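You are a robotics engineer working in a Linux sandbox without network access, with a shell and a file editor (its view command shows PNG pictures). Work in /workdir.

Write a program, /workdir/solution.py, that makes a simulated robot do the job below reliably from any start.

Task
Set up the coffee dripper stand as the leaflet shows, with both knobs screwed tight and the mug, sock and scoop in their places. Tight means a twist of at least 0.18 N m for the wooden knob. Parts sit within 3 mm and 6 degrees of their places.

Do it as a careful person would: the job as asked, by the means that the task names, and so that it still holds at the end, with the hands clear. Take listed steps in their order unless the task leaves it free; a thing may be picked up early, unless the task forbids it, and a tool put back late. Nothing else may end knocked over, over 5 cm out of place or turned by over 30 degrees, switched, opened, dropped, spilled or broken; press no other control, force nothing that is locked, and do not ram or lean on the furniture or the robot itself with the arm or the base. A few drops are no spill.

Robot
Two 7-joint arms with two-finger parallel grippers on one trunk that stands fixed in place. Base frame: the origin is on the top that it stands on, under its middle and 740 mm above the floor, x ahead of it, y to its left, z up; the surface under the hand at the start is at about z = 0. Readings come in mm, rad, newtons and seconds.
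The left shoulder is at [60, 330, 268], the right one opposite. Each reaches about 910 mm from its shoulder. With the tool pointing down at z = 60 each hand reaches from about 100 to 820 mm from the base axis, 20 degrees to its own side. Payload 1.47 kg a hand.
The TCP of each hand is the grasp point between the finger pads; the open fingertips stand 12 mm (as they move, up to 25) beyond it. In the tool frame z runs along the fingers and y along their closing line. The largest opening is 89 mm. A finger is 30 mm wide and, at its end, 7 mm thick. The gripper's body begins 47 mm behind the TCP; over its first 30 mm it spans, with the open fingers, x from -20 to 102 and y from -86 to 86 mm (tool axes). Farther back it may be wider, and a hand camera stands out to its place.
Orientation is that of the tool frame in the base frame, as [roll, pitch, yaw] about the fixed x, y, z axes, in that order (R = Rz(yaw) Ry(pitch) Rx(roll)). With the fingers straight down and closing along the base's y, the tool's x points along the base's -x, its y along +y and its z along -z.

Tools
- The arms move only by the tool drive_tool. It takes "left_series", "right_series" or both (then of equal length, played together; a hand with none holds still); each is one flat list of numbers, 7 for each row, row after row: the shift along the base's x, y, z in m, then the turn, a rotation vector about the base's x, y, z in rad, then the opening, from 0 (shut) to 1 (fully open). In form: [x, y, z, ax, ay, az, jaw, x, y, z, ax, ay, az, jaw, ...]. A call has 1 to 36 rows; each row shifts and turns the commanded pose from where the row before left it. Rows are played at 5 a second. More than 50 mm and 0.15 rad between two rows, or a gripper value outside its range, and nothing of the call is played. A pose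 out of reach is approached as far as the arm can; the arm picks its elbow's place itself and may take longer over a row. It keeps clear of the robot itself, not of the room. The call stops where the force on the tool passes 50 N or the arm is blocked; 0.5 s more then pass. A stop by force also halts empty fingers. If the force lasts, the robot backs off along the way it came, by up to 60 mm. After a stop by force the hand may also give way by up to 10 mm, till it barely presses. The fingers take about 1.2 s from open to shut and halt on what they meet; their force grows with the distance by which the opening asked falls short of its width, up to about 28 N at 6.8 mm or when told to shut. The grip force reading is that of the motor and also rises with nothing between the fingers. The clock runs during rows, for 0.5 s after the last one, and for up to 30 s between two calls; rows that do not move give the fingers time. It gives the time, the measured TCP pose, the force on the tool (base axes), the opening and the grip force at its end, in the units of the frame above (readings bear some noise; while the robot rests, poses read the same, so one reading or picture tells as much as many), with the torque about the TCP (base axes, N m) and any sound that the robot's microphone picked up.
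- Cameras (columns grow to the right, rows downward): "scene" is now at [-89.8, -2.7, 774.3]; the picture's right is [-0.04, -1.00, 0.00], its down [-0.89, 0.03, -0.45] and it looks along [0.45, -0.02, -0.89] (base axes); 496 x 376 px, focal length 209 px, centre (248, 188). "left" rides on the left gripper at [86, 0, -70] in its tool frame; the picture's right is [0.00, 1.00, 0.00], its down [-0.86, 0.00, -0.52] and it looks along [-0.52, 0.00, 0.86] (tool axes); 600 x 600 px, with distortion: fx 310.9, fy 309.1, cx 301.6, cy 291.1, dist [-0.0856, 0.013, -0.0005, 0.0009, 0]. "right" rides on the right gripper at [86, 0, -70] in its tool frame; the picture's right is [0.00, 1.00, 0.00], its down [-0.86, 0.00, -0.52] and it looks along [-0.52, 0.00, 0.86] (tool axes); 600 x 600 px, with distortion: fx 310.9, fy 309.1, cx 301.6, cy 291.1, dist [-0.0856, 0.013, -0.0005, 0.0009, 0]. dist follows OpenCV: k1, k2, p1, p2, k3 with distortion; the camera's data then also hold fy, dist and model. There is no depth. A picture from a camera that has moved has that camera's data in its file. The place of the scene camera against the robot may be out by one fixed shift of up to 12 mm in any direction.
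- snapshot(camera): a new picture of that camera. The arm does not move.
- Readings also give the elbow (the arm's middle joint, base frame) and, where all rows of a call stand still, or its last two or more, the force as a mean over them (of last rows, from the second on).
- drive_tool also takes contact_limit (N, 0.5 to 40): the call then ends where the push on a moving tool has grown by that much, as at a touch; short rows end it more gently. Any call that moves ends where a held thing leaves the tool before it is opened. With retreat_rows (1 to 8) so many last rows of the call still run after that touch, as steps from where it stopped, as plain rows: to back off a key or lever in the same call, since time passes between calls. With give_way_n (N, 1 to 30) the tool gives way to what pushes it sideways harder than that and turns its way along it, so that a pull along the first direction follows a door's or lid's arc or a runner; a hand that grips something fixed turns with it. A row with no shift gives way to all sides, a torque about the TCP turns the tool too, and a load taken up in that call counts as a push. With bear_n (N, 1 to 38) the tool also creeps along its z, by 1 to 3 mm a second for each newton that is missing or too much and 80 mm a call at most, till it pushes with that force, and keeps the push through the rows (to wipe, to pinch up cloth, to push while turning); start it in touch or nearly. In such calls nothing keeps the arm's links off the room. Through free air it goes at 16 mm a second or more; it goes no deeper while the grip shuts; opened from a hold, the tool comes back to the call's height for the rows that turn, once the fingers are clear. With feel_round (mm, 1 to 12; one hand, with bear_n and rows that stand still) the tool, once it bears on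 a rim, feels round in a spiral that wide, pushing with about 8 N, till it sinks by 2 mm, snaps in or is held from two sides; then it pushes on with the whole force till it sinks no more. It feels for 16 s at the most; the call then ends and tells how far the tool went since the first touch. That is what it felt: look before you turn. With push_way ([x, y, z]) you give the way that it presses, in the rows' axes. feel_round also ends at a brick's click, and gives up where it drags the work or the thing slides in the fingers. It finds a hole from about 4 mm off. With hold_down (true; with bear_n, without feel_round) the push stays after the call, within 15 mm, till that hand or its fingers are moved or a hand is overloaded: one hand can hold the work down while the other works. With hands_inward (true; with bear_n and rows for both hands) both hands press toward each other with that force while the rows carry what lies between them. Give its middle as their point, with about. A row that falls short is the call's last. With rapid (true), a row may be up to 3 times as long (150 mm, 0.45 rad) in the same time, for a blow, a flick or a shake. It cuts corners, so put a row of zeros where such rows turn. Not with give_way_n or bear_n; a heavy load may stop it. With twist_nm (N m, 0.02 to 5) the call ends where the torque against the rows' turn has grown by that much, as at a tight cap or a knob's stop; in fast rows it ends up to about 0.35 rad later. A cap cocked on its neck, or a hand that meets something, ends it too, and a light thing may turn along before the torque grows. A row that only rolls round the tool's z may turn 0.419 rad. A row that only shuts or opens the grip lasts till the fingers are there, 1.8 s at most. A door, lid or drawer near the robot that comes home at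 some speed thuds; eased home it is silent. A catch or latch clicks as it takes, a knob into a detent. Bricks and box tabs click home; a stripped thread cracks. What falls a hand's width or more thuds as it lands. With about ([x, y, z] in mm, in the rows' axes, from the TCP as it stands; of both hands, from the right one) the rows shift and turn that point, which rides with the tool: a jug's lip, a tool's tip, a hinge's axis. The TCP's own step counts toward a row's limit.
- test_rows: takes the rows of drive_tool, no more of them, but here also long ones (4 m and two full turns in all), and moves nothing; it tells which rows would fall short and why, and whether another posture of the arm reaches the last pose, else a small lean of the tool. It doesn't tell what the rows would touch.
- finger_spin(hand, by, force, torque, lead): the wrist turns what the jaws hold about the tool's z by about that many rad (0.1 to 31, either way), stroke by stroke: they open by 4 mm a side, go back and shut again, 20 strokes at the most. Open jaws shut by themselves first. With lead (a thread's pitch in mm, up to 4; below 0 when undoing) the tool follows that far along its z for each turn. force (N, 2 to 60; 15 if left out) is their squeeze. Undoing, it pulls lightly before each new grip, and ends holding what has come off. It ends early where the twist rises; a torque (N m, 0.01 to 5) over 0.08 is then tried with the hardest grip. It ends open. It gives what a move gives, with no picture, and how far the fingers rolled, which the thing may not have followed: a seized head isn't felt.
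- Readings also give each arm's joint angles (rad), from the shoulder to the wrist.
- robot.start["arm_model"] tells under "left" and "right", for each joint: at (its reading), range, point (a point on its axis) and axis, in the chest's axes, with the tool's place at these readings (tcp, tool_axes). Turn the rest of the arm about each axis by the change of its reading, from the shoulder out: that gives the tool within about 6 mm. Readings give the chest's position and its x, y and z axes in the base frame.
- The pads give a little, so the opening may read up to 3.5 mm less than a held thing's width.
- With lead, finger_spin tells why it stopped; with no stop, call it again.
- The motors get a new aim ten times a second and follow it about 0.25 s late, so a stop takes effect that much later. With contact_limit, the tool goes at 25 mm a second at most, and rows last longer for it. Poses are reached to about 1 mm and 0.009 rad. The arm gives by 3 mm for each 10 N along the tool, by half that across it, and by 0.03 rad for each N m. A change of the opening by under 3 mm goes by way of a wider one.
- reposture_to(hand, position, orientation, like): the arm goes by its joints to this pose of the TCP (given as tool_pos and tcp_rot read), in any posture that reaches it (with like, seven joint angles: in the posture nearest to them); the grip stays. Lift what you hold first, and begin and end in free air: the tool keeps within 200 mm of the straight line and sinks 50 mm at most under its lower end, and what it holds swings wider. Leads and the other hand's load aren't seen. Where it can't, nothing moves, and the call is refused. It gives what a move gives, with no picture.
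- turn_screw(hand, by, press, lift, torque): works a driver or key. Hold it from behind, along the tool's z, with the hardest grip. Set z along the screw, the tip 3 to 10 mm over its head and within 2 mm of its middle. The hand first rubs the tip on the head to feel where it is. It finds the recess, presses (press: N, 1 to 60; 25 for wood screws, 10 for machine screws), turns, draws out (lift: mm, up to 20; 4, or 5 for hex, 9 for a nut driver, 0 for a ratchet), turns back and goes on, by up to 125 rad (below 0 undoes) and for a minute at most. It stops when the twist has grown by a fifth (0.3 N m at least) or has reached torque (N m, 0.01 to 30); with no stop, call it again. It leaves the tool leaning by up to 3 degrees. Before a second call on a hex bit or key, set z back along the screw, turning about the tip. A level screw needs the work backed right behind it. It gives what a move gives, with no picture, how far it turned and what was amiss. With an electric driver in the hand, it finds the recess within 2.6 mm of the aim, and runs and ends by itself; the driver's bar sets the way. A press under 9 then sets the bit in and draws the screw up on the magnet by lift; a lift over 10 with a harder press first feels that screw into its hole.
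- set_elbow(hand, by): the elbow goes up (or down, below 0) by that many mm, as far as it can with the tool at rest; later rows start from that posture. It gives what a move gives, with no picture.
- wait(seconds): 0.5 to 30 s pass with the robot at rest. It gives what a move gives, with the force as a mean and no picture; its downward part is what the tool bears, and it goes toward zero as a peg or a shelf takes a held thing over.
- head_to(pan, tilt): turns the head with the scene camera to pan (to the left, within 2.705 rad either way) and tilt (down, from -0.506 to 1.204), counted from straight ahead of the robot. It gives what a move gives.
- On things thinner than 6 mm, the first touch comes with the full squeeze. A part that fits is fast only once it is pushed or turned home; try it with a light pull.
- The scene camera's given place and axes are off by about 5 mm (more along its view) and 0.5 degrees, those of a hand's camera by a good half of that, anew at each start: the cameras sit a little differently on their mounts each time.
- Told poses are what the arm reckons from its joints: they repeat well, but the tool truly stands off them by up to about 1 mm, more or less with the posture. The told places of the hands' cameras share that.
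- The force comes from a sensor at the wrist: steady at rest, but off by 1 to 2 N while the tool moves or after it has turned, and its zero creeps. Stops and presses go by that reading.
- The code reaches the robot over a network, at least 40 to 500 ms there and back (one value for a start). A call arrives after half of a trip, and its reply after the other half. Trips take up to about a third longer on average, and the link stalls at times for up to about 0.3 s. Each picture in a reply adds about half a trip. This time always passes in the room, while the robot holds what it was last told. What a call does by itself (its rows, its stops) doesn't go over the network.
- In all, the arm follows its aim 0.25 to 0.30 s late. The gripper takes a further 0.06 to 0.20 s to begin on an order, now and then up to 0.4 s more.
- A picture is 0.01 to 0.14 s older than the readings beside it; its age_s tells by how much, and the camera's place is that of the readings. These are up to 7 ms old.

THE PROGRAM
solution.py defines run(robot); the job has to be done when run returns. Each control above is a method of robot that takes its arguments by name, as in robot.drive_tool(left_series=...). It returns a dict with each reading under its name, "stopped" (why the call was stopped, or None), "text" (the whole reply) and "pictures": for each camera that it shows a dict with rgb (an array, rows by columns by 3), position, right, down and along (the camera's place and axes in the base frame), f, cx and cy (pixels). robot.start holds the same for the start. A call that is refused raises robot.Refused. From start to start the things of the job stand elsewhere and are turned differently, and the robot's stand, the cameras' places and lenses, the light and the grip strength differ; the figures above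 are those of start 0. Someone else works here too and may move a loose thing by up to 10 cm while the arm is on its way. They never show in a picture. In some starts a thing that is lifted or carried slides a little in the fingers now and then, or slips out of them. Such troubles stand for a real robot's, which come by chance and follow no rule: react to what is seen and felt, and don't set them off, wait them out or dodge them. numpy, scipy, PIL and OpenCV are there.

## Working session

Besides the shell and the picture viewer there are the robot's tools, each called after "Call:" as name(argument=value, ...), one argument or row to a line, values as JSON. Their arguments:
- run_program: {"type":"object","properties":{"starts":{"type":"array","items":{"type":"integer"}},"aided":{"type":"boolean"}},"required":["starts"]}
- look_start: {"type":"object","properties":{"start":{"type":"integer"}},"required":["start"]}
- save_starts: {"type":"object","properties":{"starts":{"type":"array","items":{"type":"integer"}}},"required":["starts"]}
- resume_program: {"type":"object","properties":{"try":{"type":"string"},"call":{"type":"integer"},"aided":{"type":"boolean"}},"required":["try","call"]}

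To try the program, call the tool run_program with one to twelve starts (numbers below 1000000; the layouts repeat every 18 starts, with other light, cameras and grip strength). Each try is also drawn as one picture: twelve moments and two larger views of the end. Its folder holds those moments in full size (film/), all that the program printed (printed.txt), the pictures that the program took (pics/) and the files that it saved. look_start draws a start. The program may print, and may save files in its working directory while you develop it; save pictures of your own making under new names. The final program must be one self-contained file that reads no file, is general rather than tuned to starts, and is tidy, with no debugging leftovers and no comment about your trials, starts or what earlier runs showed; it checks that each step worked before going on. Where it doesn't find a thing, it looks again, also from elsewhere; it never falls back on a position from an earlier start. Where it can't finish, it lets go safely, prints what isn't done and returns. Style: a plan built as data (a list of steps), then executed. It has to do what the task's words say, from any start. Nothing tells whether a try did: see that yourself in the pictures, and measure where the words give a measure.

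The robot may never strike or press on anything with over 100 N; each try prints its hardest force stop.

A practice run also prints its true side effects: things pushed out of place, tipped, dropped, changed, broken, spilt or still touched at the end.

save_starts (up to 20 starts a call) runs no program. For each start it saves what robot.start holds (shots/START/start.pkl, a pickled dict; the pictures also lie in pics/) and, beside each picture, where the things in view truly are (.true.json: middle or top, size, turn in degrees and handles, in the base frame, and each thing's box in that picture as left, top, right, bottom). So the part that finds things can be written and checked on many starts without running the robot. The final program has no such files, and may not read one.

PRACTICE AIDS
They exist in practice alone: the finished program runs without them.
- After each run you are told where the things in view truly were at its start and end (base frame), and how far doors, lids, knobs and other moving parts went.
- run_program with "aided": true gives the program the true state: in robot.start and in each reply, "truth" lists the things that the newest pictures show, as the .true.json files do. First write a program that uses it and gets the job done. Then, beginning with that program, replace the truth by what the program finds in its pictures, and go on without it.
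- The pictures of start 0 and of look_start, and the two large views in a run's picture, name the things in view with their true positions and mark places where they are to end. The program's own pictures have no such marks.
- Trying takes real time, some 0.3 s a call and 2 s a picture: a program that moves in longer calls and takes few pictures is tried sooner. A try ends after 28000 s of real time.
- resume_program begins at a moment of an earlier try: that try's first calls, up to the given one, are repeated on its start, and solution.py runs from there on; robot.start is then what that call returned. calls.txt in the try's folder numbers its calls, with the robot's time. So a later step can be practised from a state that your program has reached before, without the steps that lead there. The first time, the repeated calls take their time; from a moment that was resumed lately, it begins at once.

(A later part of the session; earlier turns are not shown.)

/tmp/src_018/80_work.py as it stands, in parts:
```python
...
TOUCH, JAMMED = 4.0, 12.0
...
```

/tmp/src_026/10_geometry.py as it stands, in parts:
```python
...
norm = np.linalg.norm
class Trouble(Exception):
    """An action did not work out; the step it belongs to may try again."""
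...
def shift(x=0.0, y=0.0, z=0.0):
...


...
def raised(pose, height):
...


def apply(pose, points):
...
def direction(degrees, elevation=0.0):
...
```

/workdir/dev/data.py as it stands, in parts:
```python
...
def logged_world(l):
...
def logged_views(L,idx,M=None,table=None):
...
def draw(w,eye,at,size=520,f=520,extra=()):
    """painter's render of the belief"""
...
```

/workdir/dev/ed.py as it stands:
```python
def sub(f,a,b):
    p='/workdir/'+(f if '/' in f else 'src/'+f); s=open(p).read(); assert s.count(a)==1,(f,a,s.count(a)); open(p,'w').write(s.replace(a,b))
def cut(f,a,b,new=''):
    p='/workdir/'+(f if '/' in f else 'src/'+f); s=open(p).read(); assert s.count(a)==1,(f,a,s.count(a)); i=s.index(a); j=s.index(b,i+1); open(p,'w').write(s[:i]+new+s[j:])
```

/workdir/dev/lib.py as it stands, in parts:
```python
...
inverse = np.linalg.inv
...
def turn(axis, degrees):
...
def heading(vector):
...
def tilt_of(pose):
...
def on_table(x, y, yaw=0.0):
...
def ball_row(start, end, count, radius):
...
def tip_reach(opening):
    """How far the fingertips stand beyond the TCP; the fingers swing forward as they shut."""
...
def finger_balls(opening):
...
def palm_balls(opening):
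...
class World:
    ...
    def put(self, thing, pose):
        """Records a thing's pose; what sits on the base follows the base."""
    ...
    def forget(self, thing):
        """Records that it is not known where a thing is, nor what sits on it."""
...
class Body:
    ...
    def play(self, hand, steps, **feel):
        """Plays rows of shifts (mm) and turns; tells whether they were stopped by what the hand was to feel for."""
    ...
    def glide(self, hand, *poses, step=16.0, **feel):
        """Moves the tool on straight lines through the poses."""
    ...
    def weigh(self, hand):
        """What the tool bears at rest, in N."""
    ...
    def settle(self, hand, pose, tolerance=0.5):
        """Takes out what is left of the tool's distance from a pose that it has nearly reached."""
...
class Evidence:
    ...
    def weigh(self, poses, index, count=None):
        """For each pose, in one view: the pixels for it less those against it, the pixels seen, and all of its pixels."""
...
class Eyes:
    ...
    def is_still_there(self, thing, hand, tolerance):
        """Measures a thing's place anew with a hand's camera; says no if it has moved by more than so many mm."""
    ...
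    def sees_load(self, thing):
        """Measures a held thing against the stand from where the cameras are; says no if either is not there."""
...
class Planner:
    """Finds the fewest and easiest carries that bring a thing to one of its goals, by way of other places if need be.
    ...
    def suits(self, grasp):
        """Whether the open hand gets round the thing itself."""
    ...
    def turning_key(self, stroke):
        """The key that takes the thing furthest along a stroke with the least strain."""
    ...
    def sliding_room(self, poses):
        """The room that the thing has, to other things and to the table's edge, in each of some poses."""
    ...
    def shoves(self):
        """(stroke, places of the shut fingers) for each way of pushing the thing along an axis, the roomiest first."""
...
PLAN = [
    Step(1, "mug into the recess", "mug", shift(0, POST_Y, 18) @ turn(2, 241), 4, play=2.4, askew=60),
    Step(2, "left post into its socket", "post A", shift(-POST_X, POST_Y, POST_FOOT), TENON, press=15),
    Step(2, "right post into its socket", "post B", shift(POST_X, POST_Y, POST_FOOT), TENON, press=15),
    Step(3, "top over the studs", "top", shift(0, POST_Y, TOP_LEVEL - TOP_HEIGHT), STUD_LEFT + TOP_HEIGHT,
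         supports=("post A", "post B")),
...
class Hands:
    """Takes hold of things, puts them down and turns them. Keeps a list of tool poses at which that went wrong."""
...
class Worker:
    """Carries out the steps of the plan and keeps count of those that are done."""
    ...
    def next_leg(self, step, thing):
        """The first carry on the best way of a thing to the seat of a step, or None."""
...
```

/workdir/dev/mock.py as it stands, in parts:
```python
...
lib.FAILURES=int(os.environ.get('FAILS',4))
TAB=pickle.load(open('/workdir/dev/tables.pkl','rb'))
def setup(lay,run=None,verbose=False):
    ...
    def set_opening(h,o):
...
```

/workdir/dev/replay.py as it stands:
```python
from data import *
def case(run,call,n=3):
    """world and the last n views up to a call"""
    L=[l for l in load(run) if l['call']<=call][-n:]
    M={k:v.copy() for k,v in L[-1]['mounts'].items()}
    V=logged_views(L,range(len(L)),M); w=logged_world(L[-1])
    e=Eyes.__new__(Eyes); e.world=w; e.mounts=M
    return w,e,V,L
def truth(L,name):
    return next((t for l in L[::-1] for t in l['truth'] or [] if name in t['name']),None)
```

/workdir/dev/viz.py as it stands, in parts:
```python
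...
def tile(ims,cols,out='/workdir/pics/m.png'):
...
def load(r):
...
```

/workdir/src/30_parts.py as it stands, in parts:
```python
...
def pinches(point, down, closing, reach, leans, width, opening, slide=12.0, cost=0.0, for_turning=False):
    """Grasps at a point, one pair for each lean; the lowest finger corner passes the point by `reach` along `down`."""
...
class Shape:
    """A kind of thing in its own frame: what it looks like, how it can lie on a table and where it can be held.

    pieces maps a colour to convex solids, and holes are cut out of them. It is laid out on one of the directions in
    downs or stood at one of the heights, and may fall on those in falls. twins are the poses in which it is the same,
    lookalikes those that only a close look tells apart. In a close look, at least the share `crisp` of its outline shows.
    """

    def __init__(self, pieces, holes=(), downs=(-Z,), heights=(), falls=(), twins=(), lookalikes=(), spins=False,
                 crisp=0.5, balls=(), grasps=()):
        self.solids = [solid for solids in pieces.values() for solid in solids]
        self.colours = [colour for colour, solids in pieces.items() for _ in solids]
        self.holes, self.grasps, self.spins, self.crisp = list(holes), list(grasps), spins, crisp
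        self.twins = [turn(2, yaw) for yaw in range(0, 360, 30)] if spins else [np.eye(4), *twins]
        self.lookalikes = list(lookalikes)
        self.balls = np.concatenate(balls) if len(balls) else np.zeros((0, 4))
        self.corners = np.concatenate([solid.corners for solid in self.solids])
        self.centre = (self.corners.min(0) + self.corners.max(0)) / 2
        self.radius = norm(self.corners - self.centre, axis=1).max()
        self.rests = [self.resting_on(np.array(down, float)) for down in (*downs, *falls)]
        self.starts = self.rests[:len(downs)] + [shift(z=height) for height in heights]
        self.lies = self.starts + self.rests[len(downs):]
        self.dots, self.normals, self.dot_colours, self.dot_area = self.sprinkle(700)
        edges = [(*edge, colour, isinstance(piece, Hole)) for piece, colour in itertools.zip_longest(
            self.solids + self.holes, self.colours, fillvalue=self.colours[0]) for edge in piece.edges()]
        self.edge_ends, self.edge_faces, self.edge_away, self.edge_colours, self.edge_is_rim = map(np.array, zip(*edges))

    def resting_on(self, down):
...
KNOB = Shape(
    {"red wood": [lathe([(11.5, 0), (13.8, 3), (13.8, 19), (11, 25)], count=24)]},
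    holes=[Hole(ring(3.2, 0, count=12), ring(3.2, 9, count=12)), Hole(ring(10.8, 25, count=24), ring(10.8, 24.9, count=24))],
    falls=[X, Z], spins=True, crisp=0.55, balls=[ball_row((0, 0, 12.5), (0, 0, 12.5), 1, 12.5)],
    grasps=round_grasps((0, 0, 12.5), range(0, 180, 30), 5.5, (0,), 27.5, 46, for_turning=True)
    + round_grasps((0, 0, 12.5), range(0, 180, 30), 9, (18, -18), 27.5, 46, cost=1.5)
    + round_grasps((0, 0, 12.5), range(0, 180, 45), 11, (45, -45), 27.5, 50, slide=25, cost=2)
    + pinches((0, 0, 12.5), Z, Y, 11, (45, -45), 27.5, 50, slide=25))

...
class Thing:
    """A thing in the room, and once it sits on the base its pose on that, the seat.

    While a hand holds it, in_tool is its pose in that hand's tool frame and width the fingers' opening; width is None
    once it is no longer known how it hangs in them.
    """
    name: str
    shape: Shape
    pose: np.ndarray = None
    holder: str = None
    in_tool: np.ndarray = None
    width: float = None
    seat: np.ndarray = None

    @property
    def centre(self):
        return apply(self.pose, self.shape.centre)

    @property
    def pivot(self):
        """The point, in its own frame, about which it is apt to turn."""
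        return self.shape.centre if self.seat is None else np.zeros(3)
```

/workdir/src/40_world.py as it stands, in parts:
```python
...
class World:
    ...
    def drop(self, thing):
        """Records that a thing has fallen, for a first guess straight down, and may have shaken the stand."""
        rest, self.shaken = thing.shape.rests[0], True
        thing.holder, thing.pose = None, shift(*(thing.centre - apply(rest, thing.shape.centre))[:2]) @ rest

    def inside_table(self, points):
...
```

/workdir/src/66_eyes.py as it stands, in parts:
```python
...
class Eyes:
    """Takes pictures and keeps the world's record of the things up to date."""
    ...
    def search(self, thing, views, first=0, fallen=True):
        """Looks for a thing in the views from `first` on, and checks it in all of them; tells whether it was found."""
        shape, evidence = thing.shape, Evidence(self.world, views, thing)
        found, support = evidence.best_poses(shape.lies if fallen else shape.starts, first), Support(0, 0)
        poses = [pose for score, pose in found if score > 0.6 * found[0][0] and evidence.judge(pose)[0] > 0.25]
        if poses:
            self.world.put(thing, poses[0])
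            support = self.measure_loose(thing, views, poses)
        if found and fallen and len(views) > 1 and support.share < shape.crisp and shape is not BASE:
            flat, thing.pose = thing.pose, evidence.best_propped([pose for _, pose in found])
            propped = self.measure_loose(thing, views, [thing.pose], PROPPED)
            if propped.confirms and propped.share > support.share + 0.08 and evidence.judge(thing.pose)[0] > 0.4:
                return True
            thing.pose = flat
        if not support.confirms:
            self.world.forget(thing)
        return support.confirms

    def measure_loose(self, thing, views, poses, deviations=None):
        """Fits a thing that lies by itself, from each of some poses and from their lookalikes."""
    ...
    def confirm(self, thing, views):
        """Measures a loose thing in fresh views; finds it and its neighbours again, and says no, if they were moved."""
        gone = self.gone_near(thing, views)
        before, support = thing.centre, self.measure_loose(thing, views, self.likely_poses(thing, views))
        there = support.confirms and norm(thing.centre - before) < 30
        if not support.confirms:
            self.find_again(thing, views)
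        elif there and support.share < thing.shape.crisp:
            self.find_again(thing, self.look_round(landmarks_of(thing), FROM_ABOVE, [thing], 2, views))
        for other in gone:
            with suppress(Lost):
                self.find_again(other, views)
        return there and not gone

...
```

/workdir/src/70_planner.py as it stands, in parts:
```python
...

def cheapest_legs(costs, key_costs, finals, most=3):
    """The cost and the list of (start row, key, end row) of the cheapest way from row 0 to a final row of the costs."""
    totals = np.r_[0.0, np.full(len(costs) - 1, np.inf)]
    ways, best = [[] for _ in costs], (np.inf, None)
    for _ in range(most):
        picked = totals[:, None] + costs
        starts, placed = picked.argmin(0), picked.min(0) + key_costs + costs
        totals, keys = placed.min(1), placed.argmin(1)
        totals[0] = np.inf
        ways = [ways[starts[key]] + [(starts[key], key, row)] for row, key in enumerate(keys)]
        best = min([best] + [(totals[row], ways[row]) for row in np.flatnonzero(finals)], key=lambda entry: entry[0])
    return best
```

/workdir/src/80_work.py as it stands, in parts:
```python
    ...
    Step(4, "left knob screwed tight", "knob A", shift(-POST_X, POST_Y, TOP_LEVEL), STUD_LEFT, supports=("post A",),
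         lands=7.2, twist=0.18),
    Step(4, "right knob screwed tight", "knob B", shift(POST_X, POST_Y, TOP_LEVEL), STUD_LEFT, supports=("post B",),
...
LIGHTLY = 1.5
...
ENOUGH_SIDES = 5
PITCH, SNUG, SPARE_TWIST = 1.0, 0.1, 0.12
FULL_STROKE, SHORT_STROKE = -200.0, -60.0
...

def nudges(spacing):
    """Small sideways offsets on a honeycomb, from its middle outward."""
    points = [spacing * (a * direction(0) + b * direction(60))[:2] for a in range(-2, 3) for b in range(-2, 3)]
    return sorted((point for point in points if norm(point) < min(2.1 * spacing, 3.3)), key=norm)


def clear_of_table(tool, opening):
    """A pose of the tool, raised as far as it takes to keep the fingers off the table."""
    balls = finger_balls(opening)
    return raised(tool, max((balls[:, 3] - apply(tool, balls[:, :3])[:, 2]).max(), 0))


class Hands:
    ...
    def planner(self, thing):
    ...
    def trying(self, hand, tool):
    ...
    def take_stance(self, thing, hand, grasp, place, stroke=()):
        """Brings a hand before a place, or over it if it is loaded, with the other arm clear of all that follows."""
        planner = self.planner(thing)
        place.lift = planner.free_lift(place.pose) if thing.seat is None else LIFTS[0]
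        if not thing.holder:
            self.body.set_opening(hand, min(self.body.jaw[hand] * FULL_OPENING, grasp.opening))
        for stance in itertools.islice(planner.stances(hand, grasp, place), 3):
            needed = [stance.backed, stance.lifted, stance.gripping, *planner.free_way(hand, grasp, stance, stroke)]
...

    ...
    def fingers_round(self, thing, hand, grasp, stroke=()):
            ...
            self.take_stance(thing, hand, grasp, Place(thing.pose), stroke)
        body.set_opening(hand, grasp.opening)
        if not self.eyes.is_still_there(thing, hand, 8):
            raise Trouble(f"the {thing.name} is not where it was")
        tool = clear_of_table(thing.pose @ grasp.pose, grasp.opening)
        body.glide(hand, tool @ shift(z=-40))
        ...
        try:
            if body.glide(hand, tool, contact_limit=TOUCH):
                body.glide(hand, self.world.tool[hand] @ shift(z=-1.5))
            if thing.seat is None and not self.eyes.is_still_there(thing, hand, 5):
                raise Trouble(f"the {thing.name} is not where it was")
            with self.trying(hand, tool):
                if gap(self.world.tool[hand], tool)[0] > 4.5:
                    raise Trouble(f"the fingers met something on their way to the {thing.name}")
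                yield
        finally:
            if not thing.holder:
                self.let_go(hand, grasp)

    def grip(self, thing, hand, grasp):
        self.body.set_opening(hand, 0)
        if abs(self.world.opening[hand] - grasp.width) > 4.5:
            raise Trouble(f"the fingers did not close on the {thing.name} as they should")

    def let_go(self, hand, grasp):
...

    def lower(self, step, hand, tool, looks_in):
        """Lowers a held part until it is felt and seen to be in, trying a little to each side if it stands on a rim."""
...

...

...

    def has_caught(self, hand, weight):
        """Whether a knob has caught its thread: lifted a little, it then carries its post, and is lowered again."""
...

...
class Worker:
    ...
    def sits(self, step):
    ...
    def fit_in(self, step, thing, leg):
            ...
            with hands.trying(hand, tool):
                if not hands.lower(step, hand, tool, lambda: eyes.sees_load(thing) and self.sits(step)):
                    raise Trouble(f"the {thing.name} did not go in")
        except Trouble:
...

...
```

```bash
cd /workdir; cp -r src /tmp/src_031; cat > /tmp/e1.py <<'E'
import sys; sys.path.insert(0,'/workdir/dev')
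from ed import *
cut('80_work.py','    def lower(self, step, hand, tool, looks_in):','    def has_caught(', '''    def hover(self, step, hand, tool):
        """Brings a held part to just above its supports, rising before it goes sideways."""
        now, start = self.world.tool[hand], raised(tool, step.depth + 4)
        self.body.glide(hand, raised(now, max(start[2, 3] - now[2, 3], 0)), start, step=10)
        self.body.settle(hand, start)

    def touch_down(self, step, hand, tool):
        """Lowers a held part until it touches, and pushes it on if it sticks; gives the height that is left."""
        if not self.body.glide(hand, raised(tool, -5), step=LIGHTLY, contact_limit=TOUCH):
            raise Trouble(f"the {step.part} touched nothing")
        if step.press and self.world.tool[hand][2, 3] - tool[2, 3] < step.depth - 0.5:
            self.body.play(hand, [np.zeros(6)] * 6, bear_n=step.press, push_way=[0, 0, -1])
        return self.world.tool[hand][2, 3] - tool[2, 3]

    def lower(self, step, hand, tool):
        """Lowers a held part into its seat, trying a little to each side if it stands on a rim; tells if it went in."""
        for aim in nudged(tool, step.play):
            self.hover(step, hand, aim)
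            if self.touch_down(step, hand, aim) < step.lands:
                return True
        return False

    def find_thread(self, step, hand, tool):
        """Feels the stud's tip with a knob's underside, then seeks the spot where the knob sinks below that."""
        self.hover(step, hand, tool @ shift(y=OFF_THE_HOLE))
        error = self.touch_down(step, hand, tool @ shift(y=OFF_THE_HOLE)) - step.depth
        for aim in nudged(raised(tool, error), step.play) if abs(error) < 4 else ():
            self.hover(step, hand, aim)
            weight = self.body.weigh(hand)
            if self.touch_down(step, hand, aim) < step.lands or self.has_caught(hand, weight):
                return True
        return False

''')
cut('80_work.py','def nudges(spacing):','def clear_of_table','''def nudged(pose, spacing):
    """A pose shifted a little sideways to the points of a honeycomb, from its middle outward."""
    points = [spacing * (a * direction(0) + b * direction(60)) for a in range(-2, 3) for b in range(-2, 3)]
    return [shift(*point) @ pose for point in sorted(points, key=norm) if norm(point) < min(2.1 * spacing, 3.3)]


''')
sub('80_work.py','PITCH, SNUG, SPARE_TWIST = 1.0, 0.1, 0.12','PITCH, OFF_THE_HOLE, SNUG, SPARE_TWIST = 1.0, 6.0, 0.1, 0.12')
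sub('80_work.py','''                if not hands.lower(step, hand, tool, lambda: eyes.sees_load(thing) and self.sits(step)):
''','''                if not (hands.find_thread(step, hand, tool) if step.twist else
                        hands.lower(step, hand, tool) and eyes.sees_load(thing) and self.sits(step)):
''')
s=open('/workdir/src/80_work.py').read().replace('lands=7.2','lands=6.8'); open('/workdir/src/80_work.py','w').write(s)
sub('80_work.py','''        body.set_opening(hand, grasp.opening)
        if not self.eyes.is_still_there(thing, hand, 8):
            raise Trouble(f"the {thing.name} is not where it was")
''','''            body.set_opening(hand, grasp.opening)
            if not self.eyes.is_still_there(thing, hand, 8):
                raise Trouble(f"the {thing.name} is not where it was")
''')
sub('80_work.py','''            if body.glide(hand, tool, contact_limit=TOUCH):
                body.glide(hand, self.world.tool[hand] @ shift(z=-1.5))
            if thing.seat is None and not self.eyes.is_still_there(thing, hand, 5):
                raise Trouble(f"the {thing.name} is not where it was")
            with self.trying(hand, tool):
''','''            with self.trying(hand, tool):
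                if body.glide(hand, tool, contact_limit=TOUCH):
                    body.glide(hand, self.world.tool[hand] @ shift(z=-1.5))
                if thing.seat is None and not self.eyes.is_still_there(thing, hand, 5):
                    raise Trouble(f"the {thing.name} is not where it was")
''')
sub('80_work.py','''        self.body.set_opening(hand, 0)
        if abs(''','''        self.body.set_opening(hand, 0)
        if thing.seat is not None and self.world.opening[hand] < 5:
            self.world.drop(thing)
        if abs(''')
sub('40_world.py','''        thing.holder, thing.pose = None, shift(*(thing.centre - apply(rest, thing.shape.centre))[:2]) @ rest
''','''        thing.pose = shift(*(thing.centre - apply(rest, thing.shape.centre))[:2]) @ rest
        thing.holder, thing.seat, thing.upset = None, None, True
''')
E
python3 /tmp/e1.py; sed -n 1,200p dev/mock.py | cut -c1-200 | head -60; cat dev/viz.py | head -30; grep -n "class Solid" -A45 src/10_geometry.py
```

```text
from data import *
import lib,time,sys,os,traceback,warnings; warnings.simplefilter('ignore')
lib.FAILURES=int(os.environ.get('FAILS',4))
TAB=pickle.load(open('/workdir/dev/tables.pkl','rb'))
def setup(lay,run=None,verbose=False):
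    r=run or [p for p in PANS if layout(p)==lay][0]; L=load(r)
    w=true_world(TRUTH[lay],TAB[r])
    EXTRA={12:{'leaflet':(-133,404,84)},14:{'leaflet':(-339,182,146)},15:{'leaflet':(-249,14,136),'block':(0,396,135),'knob B':(98,438,0)},5:{'beaker':(-12,-142,0)}}
    for n,p in EXTRA.get(lay,{}).items(): w[n].pose=on_table(*p)
    s=w['sock']
    if tilt_of(s.pose)<10 and w['beaker'].pose is None and s.pose[2,3]>85: w['beaker'].pose=on_table(*s.pose[:2,3])
    if tilt_of(s.pose)>45:
        V=views_of(r,lambda i,l:i in(1,2,5,6)); ev=Evidence(w,V,s); t=[t for t in TRUTH[lay] if NAMES[t['name']] is SOCK][0]
        P=[raised(p,-apply(p,SOCK.corners)[:,2].min()) for p in true_poses(t)]; s.pose=P[np.argmax(ev.score(np.array(P)))]
    for t in w.located():
        if t.shape is not LEAFLET and not(t.shape is SOCK): t.pose=raised(t.pose,-apply(t.pose,t.shape.corners)[:,2].min())
    if w.table[:3,1]@w['leaflet'].pose[:3,1]<0: w.table=w.table@turn(2,180)
    m=Mock(L[0]['state'],verbose); wk=Worker(m); wk.world=w; wk.body=body=Body(m,w); wk.eyes=eyes=Eyes(body); wk.hands=hs=Hands(body,eyes)
    class V:
        def __init__(s,h): s.eye=(w.tool[h]@CAMERA_IN_TOOL)[:3,3]; s.camera=h; m.pics.append((h,s.eye))
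    m.pics=[]; eyes.picture=V; eyes.is_gone=lambda t,v:False
    lib.fit=lambda w,v,s,*a,**k:{t:Support(1,100) for t in s}
    lib.best_fit=lambda *a,**k:Support(1,100); lib.outline=lambda *a,**k:(np.zeros((20,3)),)
    og=hs.grip
    def grip(t,h,g): m.width[h]=g.width; m.held=t; og(t,h,g)
    hs.grip=grip; so=body.set_opening
    def set_opening(h,o):
        if o>0: m.width[h]=0
        so(h,o)
    body.set_opening=set_opening
    def lower(step,h,tool,f): body.glide(h,raised(tool,6 if step.twist else 0)); return True
    hs.lower=lower; ro=body.roll
    def roll(h,a,p,**f):
        if f and m.held.seat[2,3]-TOP_LEVEL<0.01: return True
        return ro(h,a,p,**f)
    body.roll=roll
    m.legs=[]; ca=hs.pick; ts=hs.adjust; sd=hs.screw_down
    hs.pick=lambda t,leg:(m.legs.append(leg.hand[0]),ca(t,leg))
    hs.adjust=lambda t,a:(m.legs.append('(%.0f %.0f)'%gap(t.pose,a)),ts(t,a))
    hs.screw_down=lambda *a:(m.legs.append('s'),sd(*a))
    m.ims=[]
    if os.environ.get('DBG'):
        def init(self,*a):
            Exception.__init__(self,*a)
            if len(m.ims)<int(os.environ['DBG']):
                sys.stderr.write(str(a)+' '+' > '.join(f.name for f in traceback.extract_stack()[1:-1])+'\n'); c=w['base'].centre; m.ims+=[draw(w,c+(0,0,1300),c,400,400),draw(w,c+(900,-300,600),c,400,
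                pickle.dump((w,m.q),open(f'/tmp/fail{lay}.pkl','wb'))
        Trouble.__init__=init
    return w,m,body,eyes,wk
if __name__=='__main__':
    import io,contextlib; IM=[]
    for lay in map(int,sys.argv[1:]):
        w,m,body,eyes,wk=setup(lay); t0=time.time(); out=[]
        missing=[t.name for t in w.things if t.pose is None]
        try:
            eyes.calibrate(); t=time.time(); wk.make_room(); out.append(f"base:{''.join(m.legs)}{wk.elbow_room(w['base'].pose)}/{time.time()-t:.0f}s")
            for _,steps in itertools.groupby(PLAN,key=lambda s:s.stage):
                t=time.time(); steps=[s for s in steps if w[s.part].pose is not None]
                for st in wk.easiest_order(steps):
                    b=io.StringIO(); n=len(m.hops); m.legs.clear()
import numpy as np,cv2,pickle
def project(pic,P):
    d=np.asarray(P,float)-pic['position']; z=d@pic['along']; x=d@pic['right']/z; y=d@pic['down']/z
    r2=x*x+y*y
    if 'dist' in pic:
        k1,k2,p1,p2,k3=pic['dist']; k=1+r2*(k1+r2*(k2+r2*k3))
        x,y=x*k+2*p1*x*y+p2*(r2+2*x*x),y*k+p1*(r2+2*y*y)+2*p2*x*y
    uv=np.stack([pic['f']*x+pic['cx'],pic.get('fy',pic['f'])*y+pic['cy']],-1)
    uv[(z<=1)|(r2>4)]=-1e4
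    return uv
def ortho(pic,o,ex,ey,xr,yr,s,grid=0,col=(0,255,255)):
    xs=np.arange(xr[0],xr[1],1/s); ys=np.arange(yr[1],yr[0],-1/s)
    X,Y=np.meshgrid(xs,ys); P=np.array(o,float)+X[...,None]*np.array(ex)+Y[...,None]*np.array(ey)
    uv=project(pic,P).astype(np.float32)
    im=cv2.remap(pic['rgb'],uv[...,0],uv[...,1],cv2.INTER_CUBIC)
    if grid:
        ov=im.copy()
        for x in np.arange(np.ceil(xr[0]/grid)*grid,xr[1],grid):
            c=int(round((x-xr[0])*s)); cv2.line(ov,(c,0),(c,im.shape[0]),col,1)
        for y in np.arange(np.ceil(yr[0]/grid)*grid,yr[1],grid):
            c=int(round((yr[1]-y)*s)); cv2.line(ov,(0,c),(im.shape[1],c),col,1)
        im=cv2.addWeighted(im,.72,ov,.28,0)
        for x in np.arange(np.ceil(xr[0]/grid)*grid,xr[1],grid):
            cv2.putText(im,'%d'%x,(int((x-xr[0])*s)+1,10),0,.33,(255,255,0))
        for y in np.arange(np.ceil(yr[0]/grid)*grid,yr[1],grid):
            cv2.putText(im,'%d'%y,(0,int((yr[1]-y)*s)-1),0,.33,(255,255,0))
    return im
def tile(ims,cols,out='/workdir/pics/m.png'):
    h=max(i.shape[0] for i in ims);w=max(i.shape[1] for i in ims);rows=(len(ims)+cols-1)//cols
    M=np.zeros((rows*h,cols*w,3),np.uint8)
153:class Solid:
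154-    """A convex piece. Cameras see the hull of its corners; clearance is measured to its box or cylinder."""
155-
156-    def __init__(self, corners, frame=np.eye(4), round_=False):
157-        corners = np.asarray(corners, float)
158-        low, high = corners.min(0), corners.max(0)
159-        self.half, self.round = (high - low) / 2, round_
160-        self.frame = frame @ shift(*(low + high) / 2)
161-        self.corners = apply(frame, corners)
162-        planes = ConvexHull(self.corners).equations
163-        self.planes = planes[np.unique(planes.round(4), axis=0, return_index=True)[1]]
164-        self.radius = norm(self.corners - self.frame[:3, 3], axis=1).max()
165-
166-    def distance(self, points):
167-        """Signed distance of points given in the frame of the thing that this piece belongs to."""
168-        local = np.abs((points - self.frame[:3, 3]) @ self.frame[:3, :3])
169-        if self.round:
170-            excess = np.stack([np.hypot(local[..., 0], local[..., 1]) - self.half[0], local[..., 2] - self.half[2]], -1)
171-        else:
172-            excess = local - self.half
173-        return norm(np.maximum(excess, 0), axis=-1) + np.minimum(excess.max(-1), 0)
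174-
175-    def edges(self):
176-        """Each edge as its two ends, the planes of its two faces and a direction that leads away from the piece."""
177-        hull = ConvexHull(self.corners)
178-        return [(np.delete(self.corners[hull.simplices[face]], corner, 0), hull.equations[[face, other]],
179-                 hull.equations[[face, other], :3].sum(0))
180-                for (face, corner), other in np.ndenumerate(hull.neighbors)
181-                if face < other and hull.equations[face, :3] @ hull.equations[other, :3] < 0.9999]
182-
183-    def contains(self, points):
184-        return (points @ self.planes[:, :3].T + self.planes[:, 3]).max(-1) < 0
185-
186-    def crossing(self, origin, rays):
187-        """Where each ray, origin + t * ray, enters and leaves the piece; it misses where entry > exit."""
188-        height = self.planes[:, :3] @ origin + self.planes[:, 3]
189-        slope = rays @ self.planes[:, :3].T
190-        t = -height / np.where(np.abs(slope) < 1e-9, 1e-9, slope)
191-        return np.where(slope <= -1e-9, t, -1e9).max(1), np.where(slope > -1e-9, t, 1e9).min(1)
192-
193-
194-def ring(radius, z, x=0.0, y=0.0, count=32):
195-    a = np.arange(count) * 2 * np.pi / count
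196-    return np.c_[x + radius * np.cos(a), y + radius * np.sin(a), np.full(count, float(z))]
197-
198-
```

```bash
cd /workdir; cat > /tmp/e2.py <<'E'
import sys; sys.path.insert(0,'/workdir/dev')
from ed import *
sub('80_work.py','if thing.seat is not None and self.world.opening[hand] < 5:','if thing.shape is KNOB and thing.seat is not None and self.world.opening[hand] < 5:')
sub('30_parts.py','''    pieces maps a colour to convex solids, and holes are cut out of them. It is laid out on one of the directions in
    downs or stood at one of the heights, and may fall on those in falls. twins are the poses in which it is the same,
    lookalikes those that only a close look tells apart. In a close look, at least the share `crisp` of its outline shows.
''','''    pieces maps a colour to convex solids, and holes are cut out of them. It is laid out on one of the directions in
    downs or stood at one of the heights; it may fall on those in falls, or end balanced on those in perches. twins are
    the poses in which it is the same, lookalikes those that only a close look tells apart. In a close look, at least
    the share `crisp` of its outline shows.
''')
sub('30_parts.py','''falls=(), twins=(), lookalikes=(), spins=False,
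                 crisp=0.5,''','''falls=(), perches=(), twins=(), lookalikes=(),
                 spins=False, crisp=0.5,''')
sub('30_parts.py','''        self.rests = [self.resting_on(np.array(down, float)) for down in (*downs, *falls)]
''','''        self.rests = [self.resting_on(down) for down in (*downs, *falls)]
''')
sub('30_parts.py','self.lies = self.starts + self.rests[len(downs):]','self.lies = self.starts + [self.resting_on(down) for down in (*falls, *perches)]')
sub('30_parts.py','(11, 25)], count=24)]},','(11, 25)], turn(2, 7.5), 24)]},')
sub('30_parts.py','''    falls=[X, Z], spins=True, crisp=0.55, balls=[ball_row((0, 0, 12.5), (0, 0, 12.5), 1, 12.5)],
''','''    falls=[X, Z], perches=[direction(0, 25), direction(0, -37)], spins=True, crisp=0.55, balls=[[(0, 0, 12.5, 12.5)]],
''')
sub('30_parts.py','''    once it is no longer known how it hangs in them.
''','''    once it is no longer known how it hangs in them. It is `upset` from a fall until it has been seen from all sides.
''')
sub('30_parts.py','''    seat: np.ndarray = None

''','''    seat: np.ndarray = None
    upset: bool = False

''')
sub('66_eyes.py','''        if poses:
            self.world.put(thing, poses[0])
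''','''        if shape.spins:
            poses = [shift(*apply(pose, shape.centre)) @ turn(2, yaw) @ shift(*-apply(pose, shape.centre)) @ pose
                     for pose in poses for yaw in range(0, 360, 30 if abs(pose[2, 2]) < 0.99 else 360)]
        if poses:
            self.world.put(thing, poses[0])
''')
sub('66_eyes.py','''        elif there and support.share < thing.shape.crisp:
''','''        elif there and (thing.upset or support.share < thing.shape.crisp):
            thing.upset = False
''')
sub('80_work.py','''        planner = self.planner(thing)
        for height in (0, 12, 25)''','''        planner, thing.upset = self.planner(thing), True
        for height in (0, 12, 25)''')
E
python3 /tmp/e2.py; python3 build.py lib; cat > /tmp/t3.py <<'E'
import sys,time; sys.path.insert(0,'/workdir/dev')
from replay import *
import warnings; warnings.simplefilter('ignore')
for run,name,a in (('030_start185','knob A',247),('030_start187','knob A',284),('030_start188','knob A',243),('030_start191','knob B',463),('030_start194','knob A',382),('030_start183','knob B',1121)):
    LL=[l for l in load(run) if l['call']>=a and l['cam']!='scene'][:14]
    for i0 in range(0,9,2):
      for n in (1,3):
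        L=LL[i0:i0+n]
        if any(l['things'][name][1] or l['things'][name][0] is None for l in L[-1:]) or any(l['things'][name][1] for l in L): continue
        M={k:v.copy() for k,v in L[-1]['mounts'].items()}; V=logged_views(L,range(len(L)),M); w=logged_world(L[-1]); e=Eyes.__new__(Eyes); e.world=w; e.mounts=M
        th=w[name]; c=th.centre; T=[t for l in L for t in l['truth'] if 'knob' in t['name']]
        if not T: continue
        t=min(T,key=lambda t:norm(t['centre']-c)); w.forget(th); t0=time.time(); ok=e.search(th,V)
        s=ok and e.measure_loose(th,V,[th.pose])
        print(run[-3:],L[0]['call'],n,ok and '%s axis %.0f t%.0f %.2f/%d'%(th.centre.round(),heading(th.pose[:3,2]),tilt_of(th.pose),s.share,s.count),'true',t['centre'],'y%.0f t%.0f'%(t['yaw'],t['tilt']),'%.1fs'%(time.time()-t0))
E
cd dev; export OMP_NUM_THREADS=1 OPENBLAS_NUM_THREADS=1; python3 /tmp/t3.py
```

```text
185 249 1 [485. 165.  14.] axis 69 t90 0.80/71 true [487.0, 166.0, 14.0] y-21 t90 0.9s
185 249 3 [485. 165.  14.] axis 69 t90 0.74/219 true [487.0, 166.0, 14.0] y-21 t90 3.5s
185 254 1 [485. 165.  14.] axis 69 t90 0.75/83 true [487.0, 166.0, 14.0] y-21 t90 0.9s
185 254 3 [485. 166.  14.] axis 69 t90 0.70/293 true [487.0, 166.0, 14.0] y-21 t90 3.6s
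185 261 1 [485. 167.  14.] axis 70 t90 0.70/115 true [487.0, 166.0, 14.0] y-21 t90 1.1s
187 286 1 [337. 122.  13.] axis 68 t180 0.92/61 true [336.0, 121.0, 13.0] y37 t180 1.2s
187 286 3 [337. 122.  13.] axis 92 t180 0.86/193 true [336.0, 121.0, 13.0] y37 t180 4.2s
187 292 1 [338. 122.  13.] axis 88 t180 0.79/84 true [336.0, 121.0, 13.0] y37 t180 1.9s
187 316 1 [419.  -8.  13.] axis -171 t180 0.95/59 true [419.0, -10.0, 13.0] y-97 t180 1.8s
187 316 3 [420.  -9.  13.] axis 154 t180 0.90/211 true [419.0, -10.0, 13.0] y-97 t180 3.7s
188 245 1 [415.  88.  14.] axis -126 t178 1.00/56 true [414.0, 88.0, 13.0] y51 t180 1.0s
188 245 3 [413.  87.  13.] axis 144 t180 0.93/199 true [414.0, 88.0, 13.0] y51 t180 4.8s
188 250 1 [412.  87.  13.] axis 145 t180 0.82/84 true [414.0, 88.0, 13.0] y51 t180 1.4s
191 465 1 [623.  72.  14.] axis 162 t93 0.83/65 true [622.0, 72.0, 14.0] y72 t90 1.1s
191 465 3 [623.  71.  14.] axis 162 t90 0.88/194 true [622.0, 72.0, 14.0] y72 t90 3.8s
191 469 1 [623.  71.  13.] axis 162 t91 0.92/64 true [622.0, 72.0, 14.0] y72 t90 0.9s
191 469 3 [623.  72.  14.] axis 161 t90 0.85/141 true [622.0, 72.0, 14.0] y72 t90 4.0s
191 474 1 False true [622.0, 72.0, 14.0] y72 t90 0.0s
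191 474 3 [640. 145.  14.] axis -155 t91 1.00/57 true [622.0, 72.0, 14.0] y72 t90 4.8s
191 482 1 [640. 145.  14.] axis -155 t91 1.00/57 true [640.0, 145.0, 14.0] y116 t90 1.3s
191 482 3 [641. 145.  14.] axis -154 t90 0.91/200 true [640.0, 145.0, 14.0] y116 t90 3.7s
191 487 1 [641. 143.  13.] axis -153 t92 0.98/60 true [640.0, 145.0, 14.0] y116 t90 1.4s
191 487 3 [641. 144.  14.] axis -155 t90 0.87/223 true [640.0, 145.0, 14.0] y116 t90 5.0s
194 384 1 [ 55. 200.  14.] axis 36 t178 0.98/60 true [57.0, 199.0, 13.0] y31 t180 1.3s
194 384 3 [ 56. 200.  15.] axis -1 t178 0.96/182 true [57.0, 199.0, 13.0] y31 t180 4.9s
194 389 1 [ 56. 200.  13.] axis -109 t180 0.83/60 true [57.0, 199.0, 13.0] y31 t180 1.3s
194 389 3 [ 56. 200.  13.] axis -103 t180 0.87/180 true [57.0, 199.0, 13.0] y31 t180 4.6s
194 393 1 [ 56. 200.  13.] axis -98 t180 0.88/60 true [57.0, 199.0, 13.0] y31 t180 1.3s
194 393 3 [ 55. 200.  14.] axis -168 t176 0.85/221 true [57.0, 199.0, 13.0] y31 t180 4.2s
194 398 1 [ 54. 200.  17.] axis -49 t178 0.95/102 true [57.0, 199.0, 13.0] y31 t180 1.4s
194 398 3 [ 55. 200.  13.] axis 159 t180 0.57/318 true [57.0, 199.0, 13.0] y31 t180 6.6s
194 406 1 [ 41. 207.  13.] axis -157 t180 1.00/60 true [43.0, 205.0, 13.0] y22 t180 1.1s
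194 406 3 [ 41. 206.  15.] axis -21 t179 0.97/183 true [43.0, 205.0, 13.0] y22 t180 4.3s
183 1123 1 [784. 340.  17.] axis 81 t119 0.96/51 true [784.0, 344.0, 15.0] y48 t119 0.9s
183 1123 3 [784. 342.  15.] axis 78 t115 0.92/173 true [784.0, 344.0, 15.0] y48 t119 3.2s
183 1129 1 False true [784.0, 344.0, 15.0] y48 t119 0.8s
183 1129 3 [785. 343.  15.] axis 74 t115 0.90/177 true [784.0, 344.0, 15.0] y48 t119 3.9s
183 1134 1 [786. 342.  19.] axis 77 t122 1.00/60 true [784.0, 344.0, 15.0] y48 t119 0.9s
183 1134 3 [786. 342.  15.] axis 71 t115 0.58/320 true [784.0, 344.0, 15.0] y48 t119 5.8s
183 1139 1 [785. 343.  15.] axis -22 t115 0.54/147 true [784.0, 344.0, 15.0] y48 t119 3.1s
183 1139 3 False true [791.0, 344.0, 15.0] y29 t119 6.6s
183 1146 1 [793. 341.  15.] axis 96 t115 0.71/66 true [791.0, 344.0, 15.0] y29 t119 1.1s
183 1146 3 [794. 341.  19.] axis 92 t114 0.82/239 true [791.0, 344.0, 15.0] y29 t119 3.8s
```

```bash
cd /workdir; cat > /tmp/t4.py <<'E'
import sys,time; sys.path.insert(0,'/workdir/dev')
from replay import *
import warnings; warnings.simplefilter('ignore')
rng=np.random.default_rng(0); tot={}
def worker(run,call):
    w,e,V,L=case(run,call,1); wk=Worker.__new__(Worker); wk.world=w; wk.eyes=e; wk.hands=Hands.__new__(Hands); wk.hands.world=w; wk.hands.shunned=[]
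    return wk,w
for run,name,a in (('030_start185','knob A',249),('030_start187','knob A',286),('030_start188','knob A',245),('030_start191','knob B',465),('030_start194','knob A',384),('030_start183','knob B',1123)):
    wk,w=worker(run,a); th=w[name]; st=next(s for s in PLAN if s.part==name); c0=th.centre; out=[]
    for k,rest in enumerate(KNOB.lies[1:]):
        for rep in range(2):
            while True:
                c=c0+rng.normal(0,50,3); th.pose=on_table(*c[:2],rng.uniform(0,360))@shift(*-apply(rest,KNOB.centre)[:2])@rest
                if Planner(w,th).sliding_room([th.pose])[0]>0: break
            t=time.time(); s=''
            for _ in range(5):
                leg=wk.next_leg(st,th)
                if leg is None: s+='X'; break
                s+='%s%.0f'%(leg.hand[0],np.degrees(np.arccos(-leg.grasp.pose[2,2])))
                if leg.end.final: s+='!'; break
                th.pose=leg.end.pose; s+='>t%.0f '%tilt_of(th.pose)
            out.append('t%.0f: %s (%.0fs)'%(tilt_of(rest),s,time.time()-t))
    print(run[-3:],' | '.join(out),flush=True)
E
cd dev; export OMP_NUM_THREADS=1 OPENBLAS_NUM_THREADS=1; timeout 550 python3 /tmp/t4.py
```

```text
185 t90: l45! (0s) | t90: l45! (0s) | t180: X (1s) | t180: X (1s) | t115: l135>t90 l45! (2s) | t115: l135>t90 l45! (2s) | t53: X (1s) | t53: l18! (0s)
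187 t90: l135>t90 l45! (1s) | t90: l135>t90 l45! (1s) | t180: X (1s) | t180: X (1s) | t115: r135>t90 r45! (2s) | t115: X (1s) | t53: r0! (0s) | t53: l0! (0s)
188 t90: r45! (0s) | t90: l45! (0s) | t180: X (1s) | t180: X (1s) | t115: l135>t90 r45! (1s) | t115: r135>t90 l45! (1s) | t53: l0! (0s) | t53: l0! (0s)
191 t90: X (2s) | t90: X (2s) | t180: X (2s) | t180: X (2s) | t115: l135>t90 r45! (2s) | t115: l135>t90 r45! (2s) | t53: l45! (0s) | t53: l45! (0s)
194 t90: X (1s) | t90: X (1s) | t180: X (1s) | t180: X (1s) | t115: X (1s) | t115: X (1s) | t53: X (1s) | t53: r45! (0s)
183 t90: l135>t90 r45! (2s) | t90: l45! (0s) | t180: X (1s) | t180: X (1s) | t115: l135>t90 r45! (2s) | t115: X (1s) | t53: X (1s) | t53: l45! (0s)
```

```bash
cd /workdir/dev; export OMP_NUM_THREADS=1 OPENBLAS_NUM_THREADS=1; cat > /tmp/t5.py <<'E'
import sys,time; sys.path.insert(0,'/workdir/dev')
from replay import *
w,e,V,L=case('030_start185',249,1); th=w['knob A']; P=Planner(w,th)
for g in KNOB.grasps:
    a=g.pose[:3,2]
    if abs(a[1])>1e-6 or g.pose[1,1]<.99 and g.pose[1,1]>-.99: continue
    fb=finger_balls(g.opening)+(0,0,0,.5); pb=palm_balls(g.opening)+(0,0,0,4); s=''
    for rest in KNOB.lies:
        T=rest@g.pose; s+=' | t%.0f f%.1f p%.1f'%(tilt_of(rest),(apply(T,fb[:,:3])[:,2]-fb[:,3]).min(),(apply(T,pb[:,:3])[:,2]-pb[:,3]).min())
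    print('%4.0f y%+.0f'%(np.degrees(np.arctan2(a[0],-a[2])),g.pose[1,1]),P.suits(g),'centre in tool',apply(inverse(g.pose),KNOB.centre).round(1),'tip %.1f'%tip_reach(27.5),s)
E
python3 /tmp/t5.py
```

```text
  -0 y+1 True centre in tool [ 0.   0.  19.2] tip 24.7  | t0 f8.2 p37.7 | t90 f-4.3 p-57.3 | t180 f-17.2 p-221.7 | t115 f-11.9 p-112.2 | t53 f2.5 p19.2
  -0 y-1 True centre in tool [ 0.   0.  19.2] tip 24.7  | t0 f8.2 p37.7 | t90 f-4.3 p-107.3 | t180 f-17.2 p-221.7 | t115 f-11.9 p-140.5 | t53 f2.5 p-22.7
 -18 y+1 True centre in tool [-2.5  0.  19.7] tip 24.7  | t0 f5.6 p34.4 | t90 f-9.0 p-93.4 | t180 f-21.1 p-213.9 | t115 f-14.5 p-158.6 | t53 f3.2 p-12.7
 -18 y-1 True centre in tool [ 2.5  0.  19.7] tip 24.7  | t0 f5.6 p34.4 | t90 f-9.0 p-132.4 | t180 f-21.1 p-213.9 | t115 f-14.5 p-158.6 | t53 f3.2 p-62.6
  18 y+1 True centre in tool [ 2.5  0.  19.7] tip 24.7  | t0 f5.6 p34.4 | t90 f-4.5 p-23.0 | t180 f-21.1 p-213.9 | t115 f-8.2 p-73.7 | t53 f4.2 p28.9
  18 y-1 True centre in tool [-2.5  0.  19.7] tip 24.7  | t0 f5.6 p34.4 | t90 f-4.5 p-73.1 | t180 f-21.1 p-213.9 | t115 f-8.2 p-120.0 | t53 f4.2 p19.8
 -45 y+1 True centre in tool [-0.1  0.  25.1] tip 24.7  | t0 f4.1 p24.6 | t90 f-22.3 p-170.7 | t180 f-23.6 p-172.0 | t115 f-23.4 p-213.3 | t53 f-5.3 p-72.4
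 -45 y-1 True centre in tool [ 0.1 -0.  25.1] tip 24.7  | t0 f4.1 p-3.8 | t90 f-22.3 p-170.7 | t180 f-23.6 p-172.0 | t115 f-23.4 p-213.3 | t53 f-5.3 p-118.1
  45 y+1 True centre in tool [ 0.1 -0.  25.1] tip 24.7  | t0 f4.1 p-3.8 | t90 f5.1 p25.7 | t180 f-23.6 p-172.0 | t115 f1.5 p-12.8 | t53 f17.0 p46.8
  45 y-1 True centre in tool [-0.1  0.  25.1] tip 24.7  | t0 f4.1 p24.6 | t90 f5.1 p-2.7 | t180 f-23.6 p-172.0 | t115 f1.5 p-62.6 | t53 f17.0 p46.8
 135 y+1 True centre in tool [-0.1  0.  25.1] tip 24.7  | t0 f-23.6 p-172.0 | t90 f5.1 p-2.7 | t180 f4.1 p24.6 | t115 f12.6 p41.1 | t53 f1.0 p-88.9
 135 y-1 True centre in tool [ 0.1  0.  25.1] tip 24.7  | t0 f-23.6 p-172.0 | t90 f5.1 p25.7 | t180 f4.1 p-3.8 | t115 f12.6 p41.1 | t53 f1.0 p-38.2
-135 y+1 True centre in tool [ 0.1  0.  25.1] tip 24.7  | t0 f-23.6 p-172.0 | t90 f-22.3 p-170.7 | t180 f4.1 p-3.8 | t115 f-12.6 p-137.6 | t53 f-20.9 p-221.7
-135 y-1 True centre in tool [-0.1  0.  25.1] tip 24.7  | t0 f-23.6 p-172.0 | t90 f-22.3 p-170.7 | t180 f4.1 p24.6 | t115 f-12.6 p-100.3 | t53 f-20.9 p-221.7
```

```bash
cd /workdir; cat > /tmp/e3.py <<'E'
import sys; sys.path.insert(0,'/workdir/dev')
from ed import *
sub('30_parts.py','''range(0, 180, 45), 11, (45, -45), 27.5, 50, slide=25, cost=2)
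    + pinches((0, 0, 12.5), Z, Y, 11, (45, -45), 27.5, 50, slide=25))''','''range(0, 180, 45), 11, (40, -40), 27.5, 50, slide=24, cost=2)
    + pinches((0, 0, 12.5), Z, Y, 11, (40, -40), 27.5, 50, slide=24))''')
E
python3 /tmp/e3.py; python3 build.py lib; cd dev; export OMP_NUM_THREADS=1 OPENBLAS_NUM_THREADS=1; timeout 550 python3 /tmp/t4.py
```

```text
185 t90: X (1s) | t90: l40! (0s) | t180: l140>t180 l140>t90 l40! (2s) | t180: l140>t90 l40! (1s) | t115: l140>t90 l40! (1s) | t115: l140>t90 l40! (1s) | t53: X (1s) | t53: l18! (0s)
187 t90: l140>t90 l40! (1s) | t90: l140>t90 l40! (2s) | t180: l140>t90 l40! (1s) | t180: l140>t90 l40! (1s) | t115: r140>t90 r40! (2s) | t115: X (1s) | t53: r0! (0s) | t53: l0! (0s)
188 t90: r40! (0s) | t90: X (1s) | t180: l140>t180 r140>t90 l40! (3s) | t180: l140>t90 r40! (2s) | t115: l140>t90 r40! (1s) | t115: r140>t90 l40! (1s) | t53: l0! (0s) | t53: l0! (0s)
191 t90: X (1s) | t90: X (1s) | t180: l140>t180 l140>t90 r40! (3s) | t180: l140>t180 l140>t90 r40! (3s) | t115: l140>t90 r40! (1s) | t115: l140>t90 r40! (2s) | t53: l40! (0s) | t53: l40! (0s)
194 t90: X (1s) | t90: X (1s) | t180: X (1s) | t180: X (1s) | t115: X (1s) | t115: X (1s) | t53: X (1s) | t53: r40! (0s)
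183 t90: l140>t90 r40! (1s) | t90: l40! (0s) | t180: l140>t180 r140>t90 r40! (3s) | t180: l140>t180 r140>t90 r40! (3s) | t115: l140>t90 r40! (1s) | t115: X (1s) | t53: X (1s) | t53: l40! (0s)
```

```bash
cd /workdir; cat > /tmp/e4.py <<'E'
import sys; sys.path.insert(0,'/workdir/dev')
from ed import *
sub('30_parts.py','''    + pinches((0, 0, 12.5), Z, Y, 11, (40, -40), 27.5, 50, slide=24))''','''    + pinches((0, 0, 12.5), Z, Y, 11, (40, -40), 27.5, 50, slide=24)
    + pinches((0, 0, 12.5), X, Y, 9, (0, 25, -25), 27.5, 46, slide=20, cost=3)
    + [grasp for side in (0, 45, 90, 135) for grasp in pinches((0, 0, 12.5), Z, direction(side), 7, (0,), 27.5, 46)])''')
sub('70_planner.py','finals, most=3','finals, most=4')
E
python3 /tmp/e4.py; python3 build.py lib; cd dev; export OMP_NUM_THREADS=1 OPENBLAS_NUM_THREADS=1; timeout 550 python3 /tmp/t4.py
```

```text
185 t90: l65! (1s) | t90: l40! (1s) | t180: l180>t180 l140>t90 l40! (4s) | t180: l140>t90 l40! (2s) | t115: r65! (1s) | t115: l65! (1s) | t53: X (2s) | t53: l18! (1s)
187 t90: l140>t90 l40! (2s) | t90: l140>t90 l40! (2s) | t180: l140>t90 l40! (2s) | t180: l140>t90 l40! (2s) | t115: r140>t90 r40! (2s) | t115: l90>t90 r40! (2s) | t53: r0! (1s) | t53: l0! (1s)
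188 t90: r40! (1s) | t90: r90! (1s) | t180: l180>t180 r140>t90 l40! (4s) | t180: l140>t90 r40! (2s) | t115: r115! (0s) | t115: r90! (0s) | t53: l0! (0s) | t53: l0! (0s)
191 t90: l90! (0s) | t90: l65! (0s) | t180: l180>t180 l140>t90 r40! (4s) | t180: l180>t180 l140>t90 r40! (4s) | t115: l115! (0s) | t115: l115! (0s) | t53: l40! (0s) | t53: l40! (0s)
194 t90: X (1s) | t90: r90! (0s) | t180: r180>t180 l140>t90 r40! (3s) | t180: r180>t180 l140>t90 r40! (3s) | t115: X (1s) | t115: X (1s) | t53: X (2s) | t53: r40! (0s)
183 t90: l140>t90 r40! (3s) | t90: l40! (1s) | t180: l180>t180 r140>t90 r40! (5s) | t180: l140>t180 r140>t90 r40! (5s) | t115: l140>t90 r40! (2s) | t115: l90>t90 r40! (2s) | t53: X (2s) | t53: l40! (0s)
```

```bash
cd /workdir; cat > /tmp/e5.py <<'E'
import sys; sys.path.insert(0,'/workdir/dev')
from ed import *
sub('30_parts.py','X, Y, 9, (0, 25, -25)','X, Y, 9, (0, -25)')
E
python3 /tmp/e5.py; python3 build.py lib; cat > /tmp/t6.py <<'E'
import sys,time; sys.path.insert(0,'/workdir/dev')
from replay import *
import warnings; warnings.simplefilter('ignore')
print([round(np.degrees(np.arccos(-g.pose[2,2]))) for g in KNOB.grasps][-18:])
rng=np.random.default_rng(0); tot={}
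def worker(run,call):
    w,e,V,L=case(run,call,1); wk=Worker.__new__(Worker); wk.world=w; wk.eyes=e; wk.hands=Hands.__new__(Hands); wk.hands.world=w; wk.hands.shunned=[]
    return wk,w
def shove_of(w,th):
    for stroke,pushes in Planner(w,th).shoves():
        try: h,p=Planner(w,th,[],pushes).turning_key(stroke); return h,(stroke[-1][:2,3]-th.pose[:2,3]).round()
        except Trouble: pass
wk,w=worker('030_start192',103); A,B=w['post A'],w['post B']
print(wk.next_leg(PLAN[1],B), [ (s[-1][:2,3]-A.pose[:2,3]).round() for s,p in Planner(w,A).shoves()], shove_of(w,A), shove_of(w,B))
tile([draw(w,(200,0,900),(200,0,0),600,600)],1)
E
cd dev; export OMP_NUM_THREADS=1 OPENBLAS_NUM_THREADS=1; python3 /tmp/t6.py | cut -c1-300
```

```text
[40, 40, 140, 140, 140, 140, 90, 90, 115, 115, 180, 180, 180, 180, 180, 180, 180, 180]
None [array([95.,  4.])] None ('left', array([-95.,   2.]))
```

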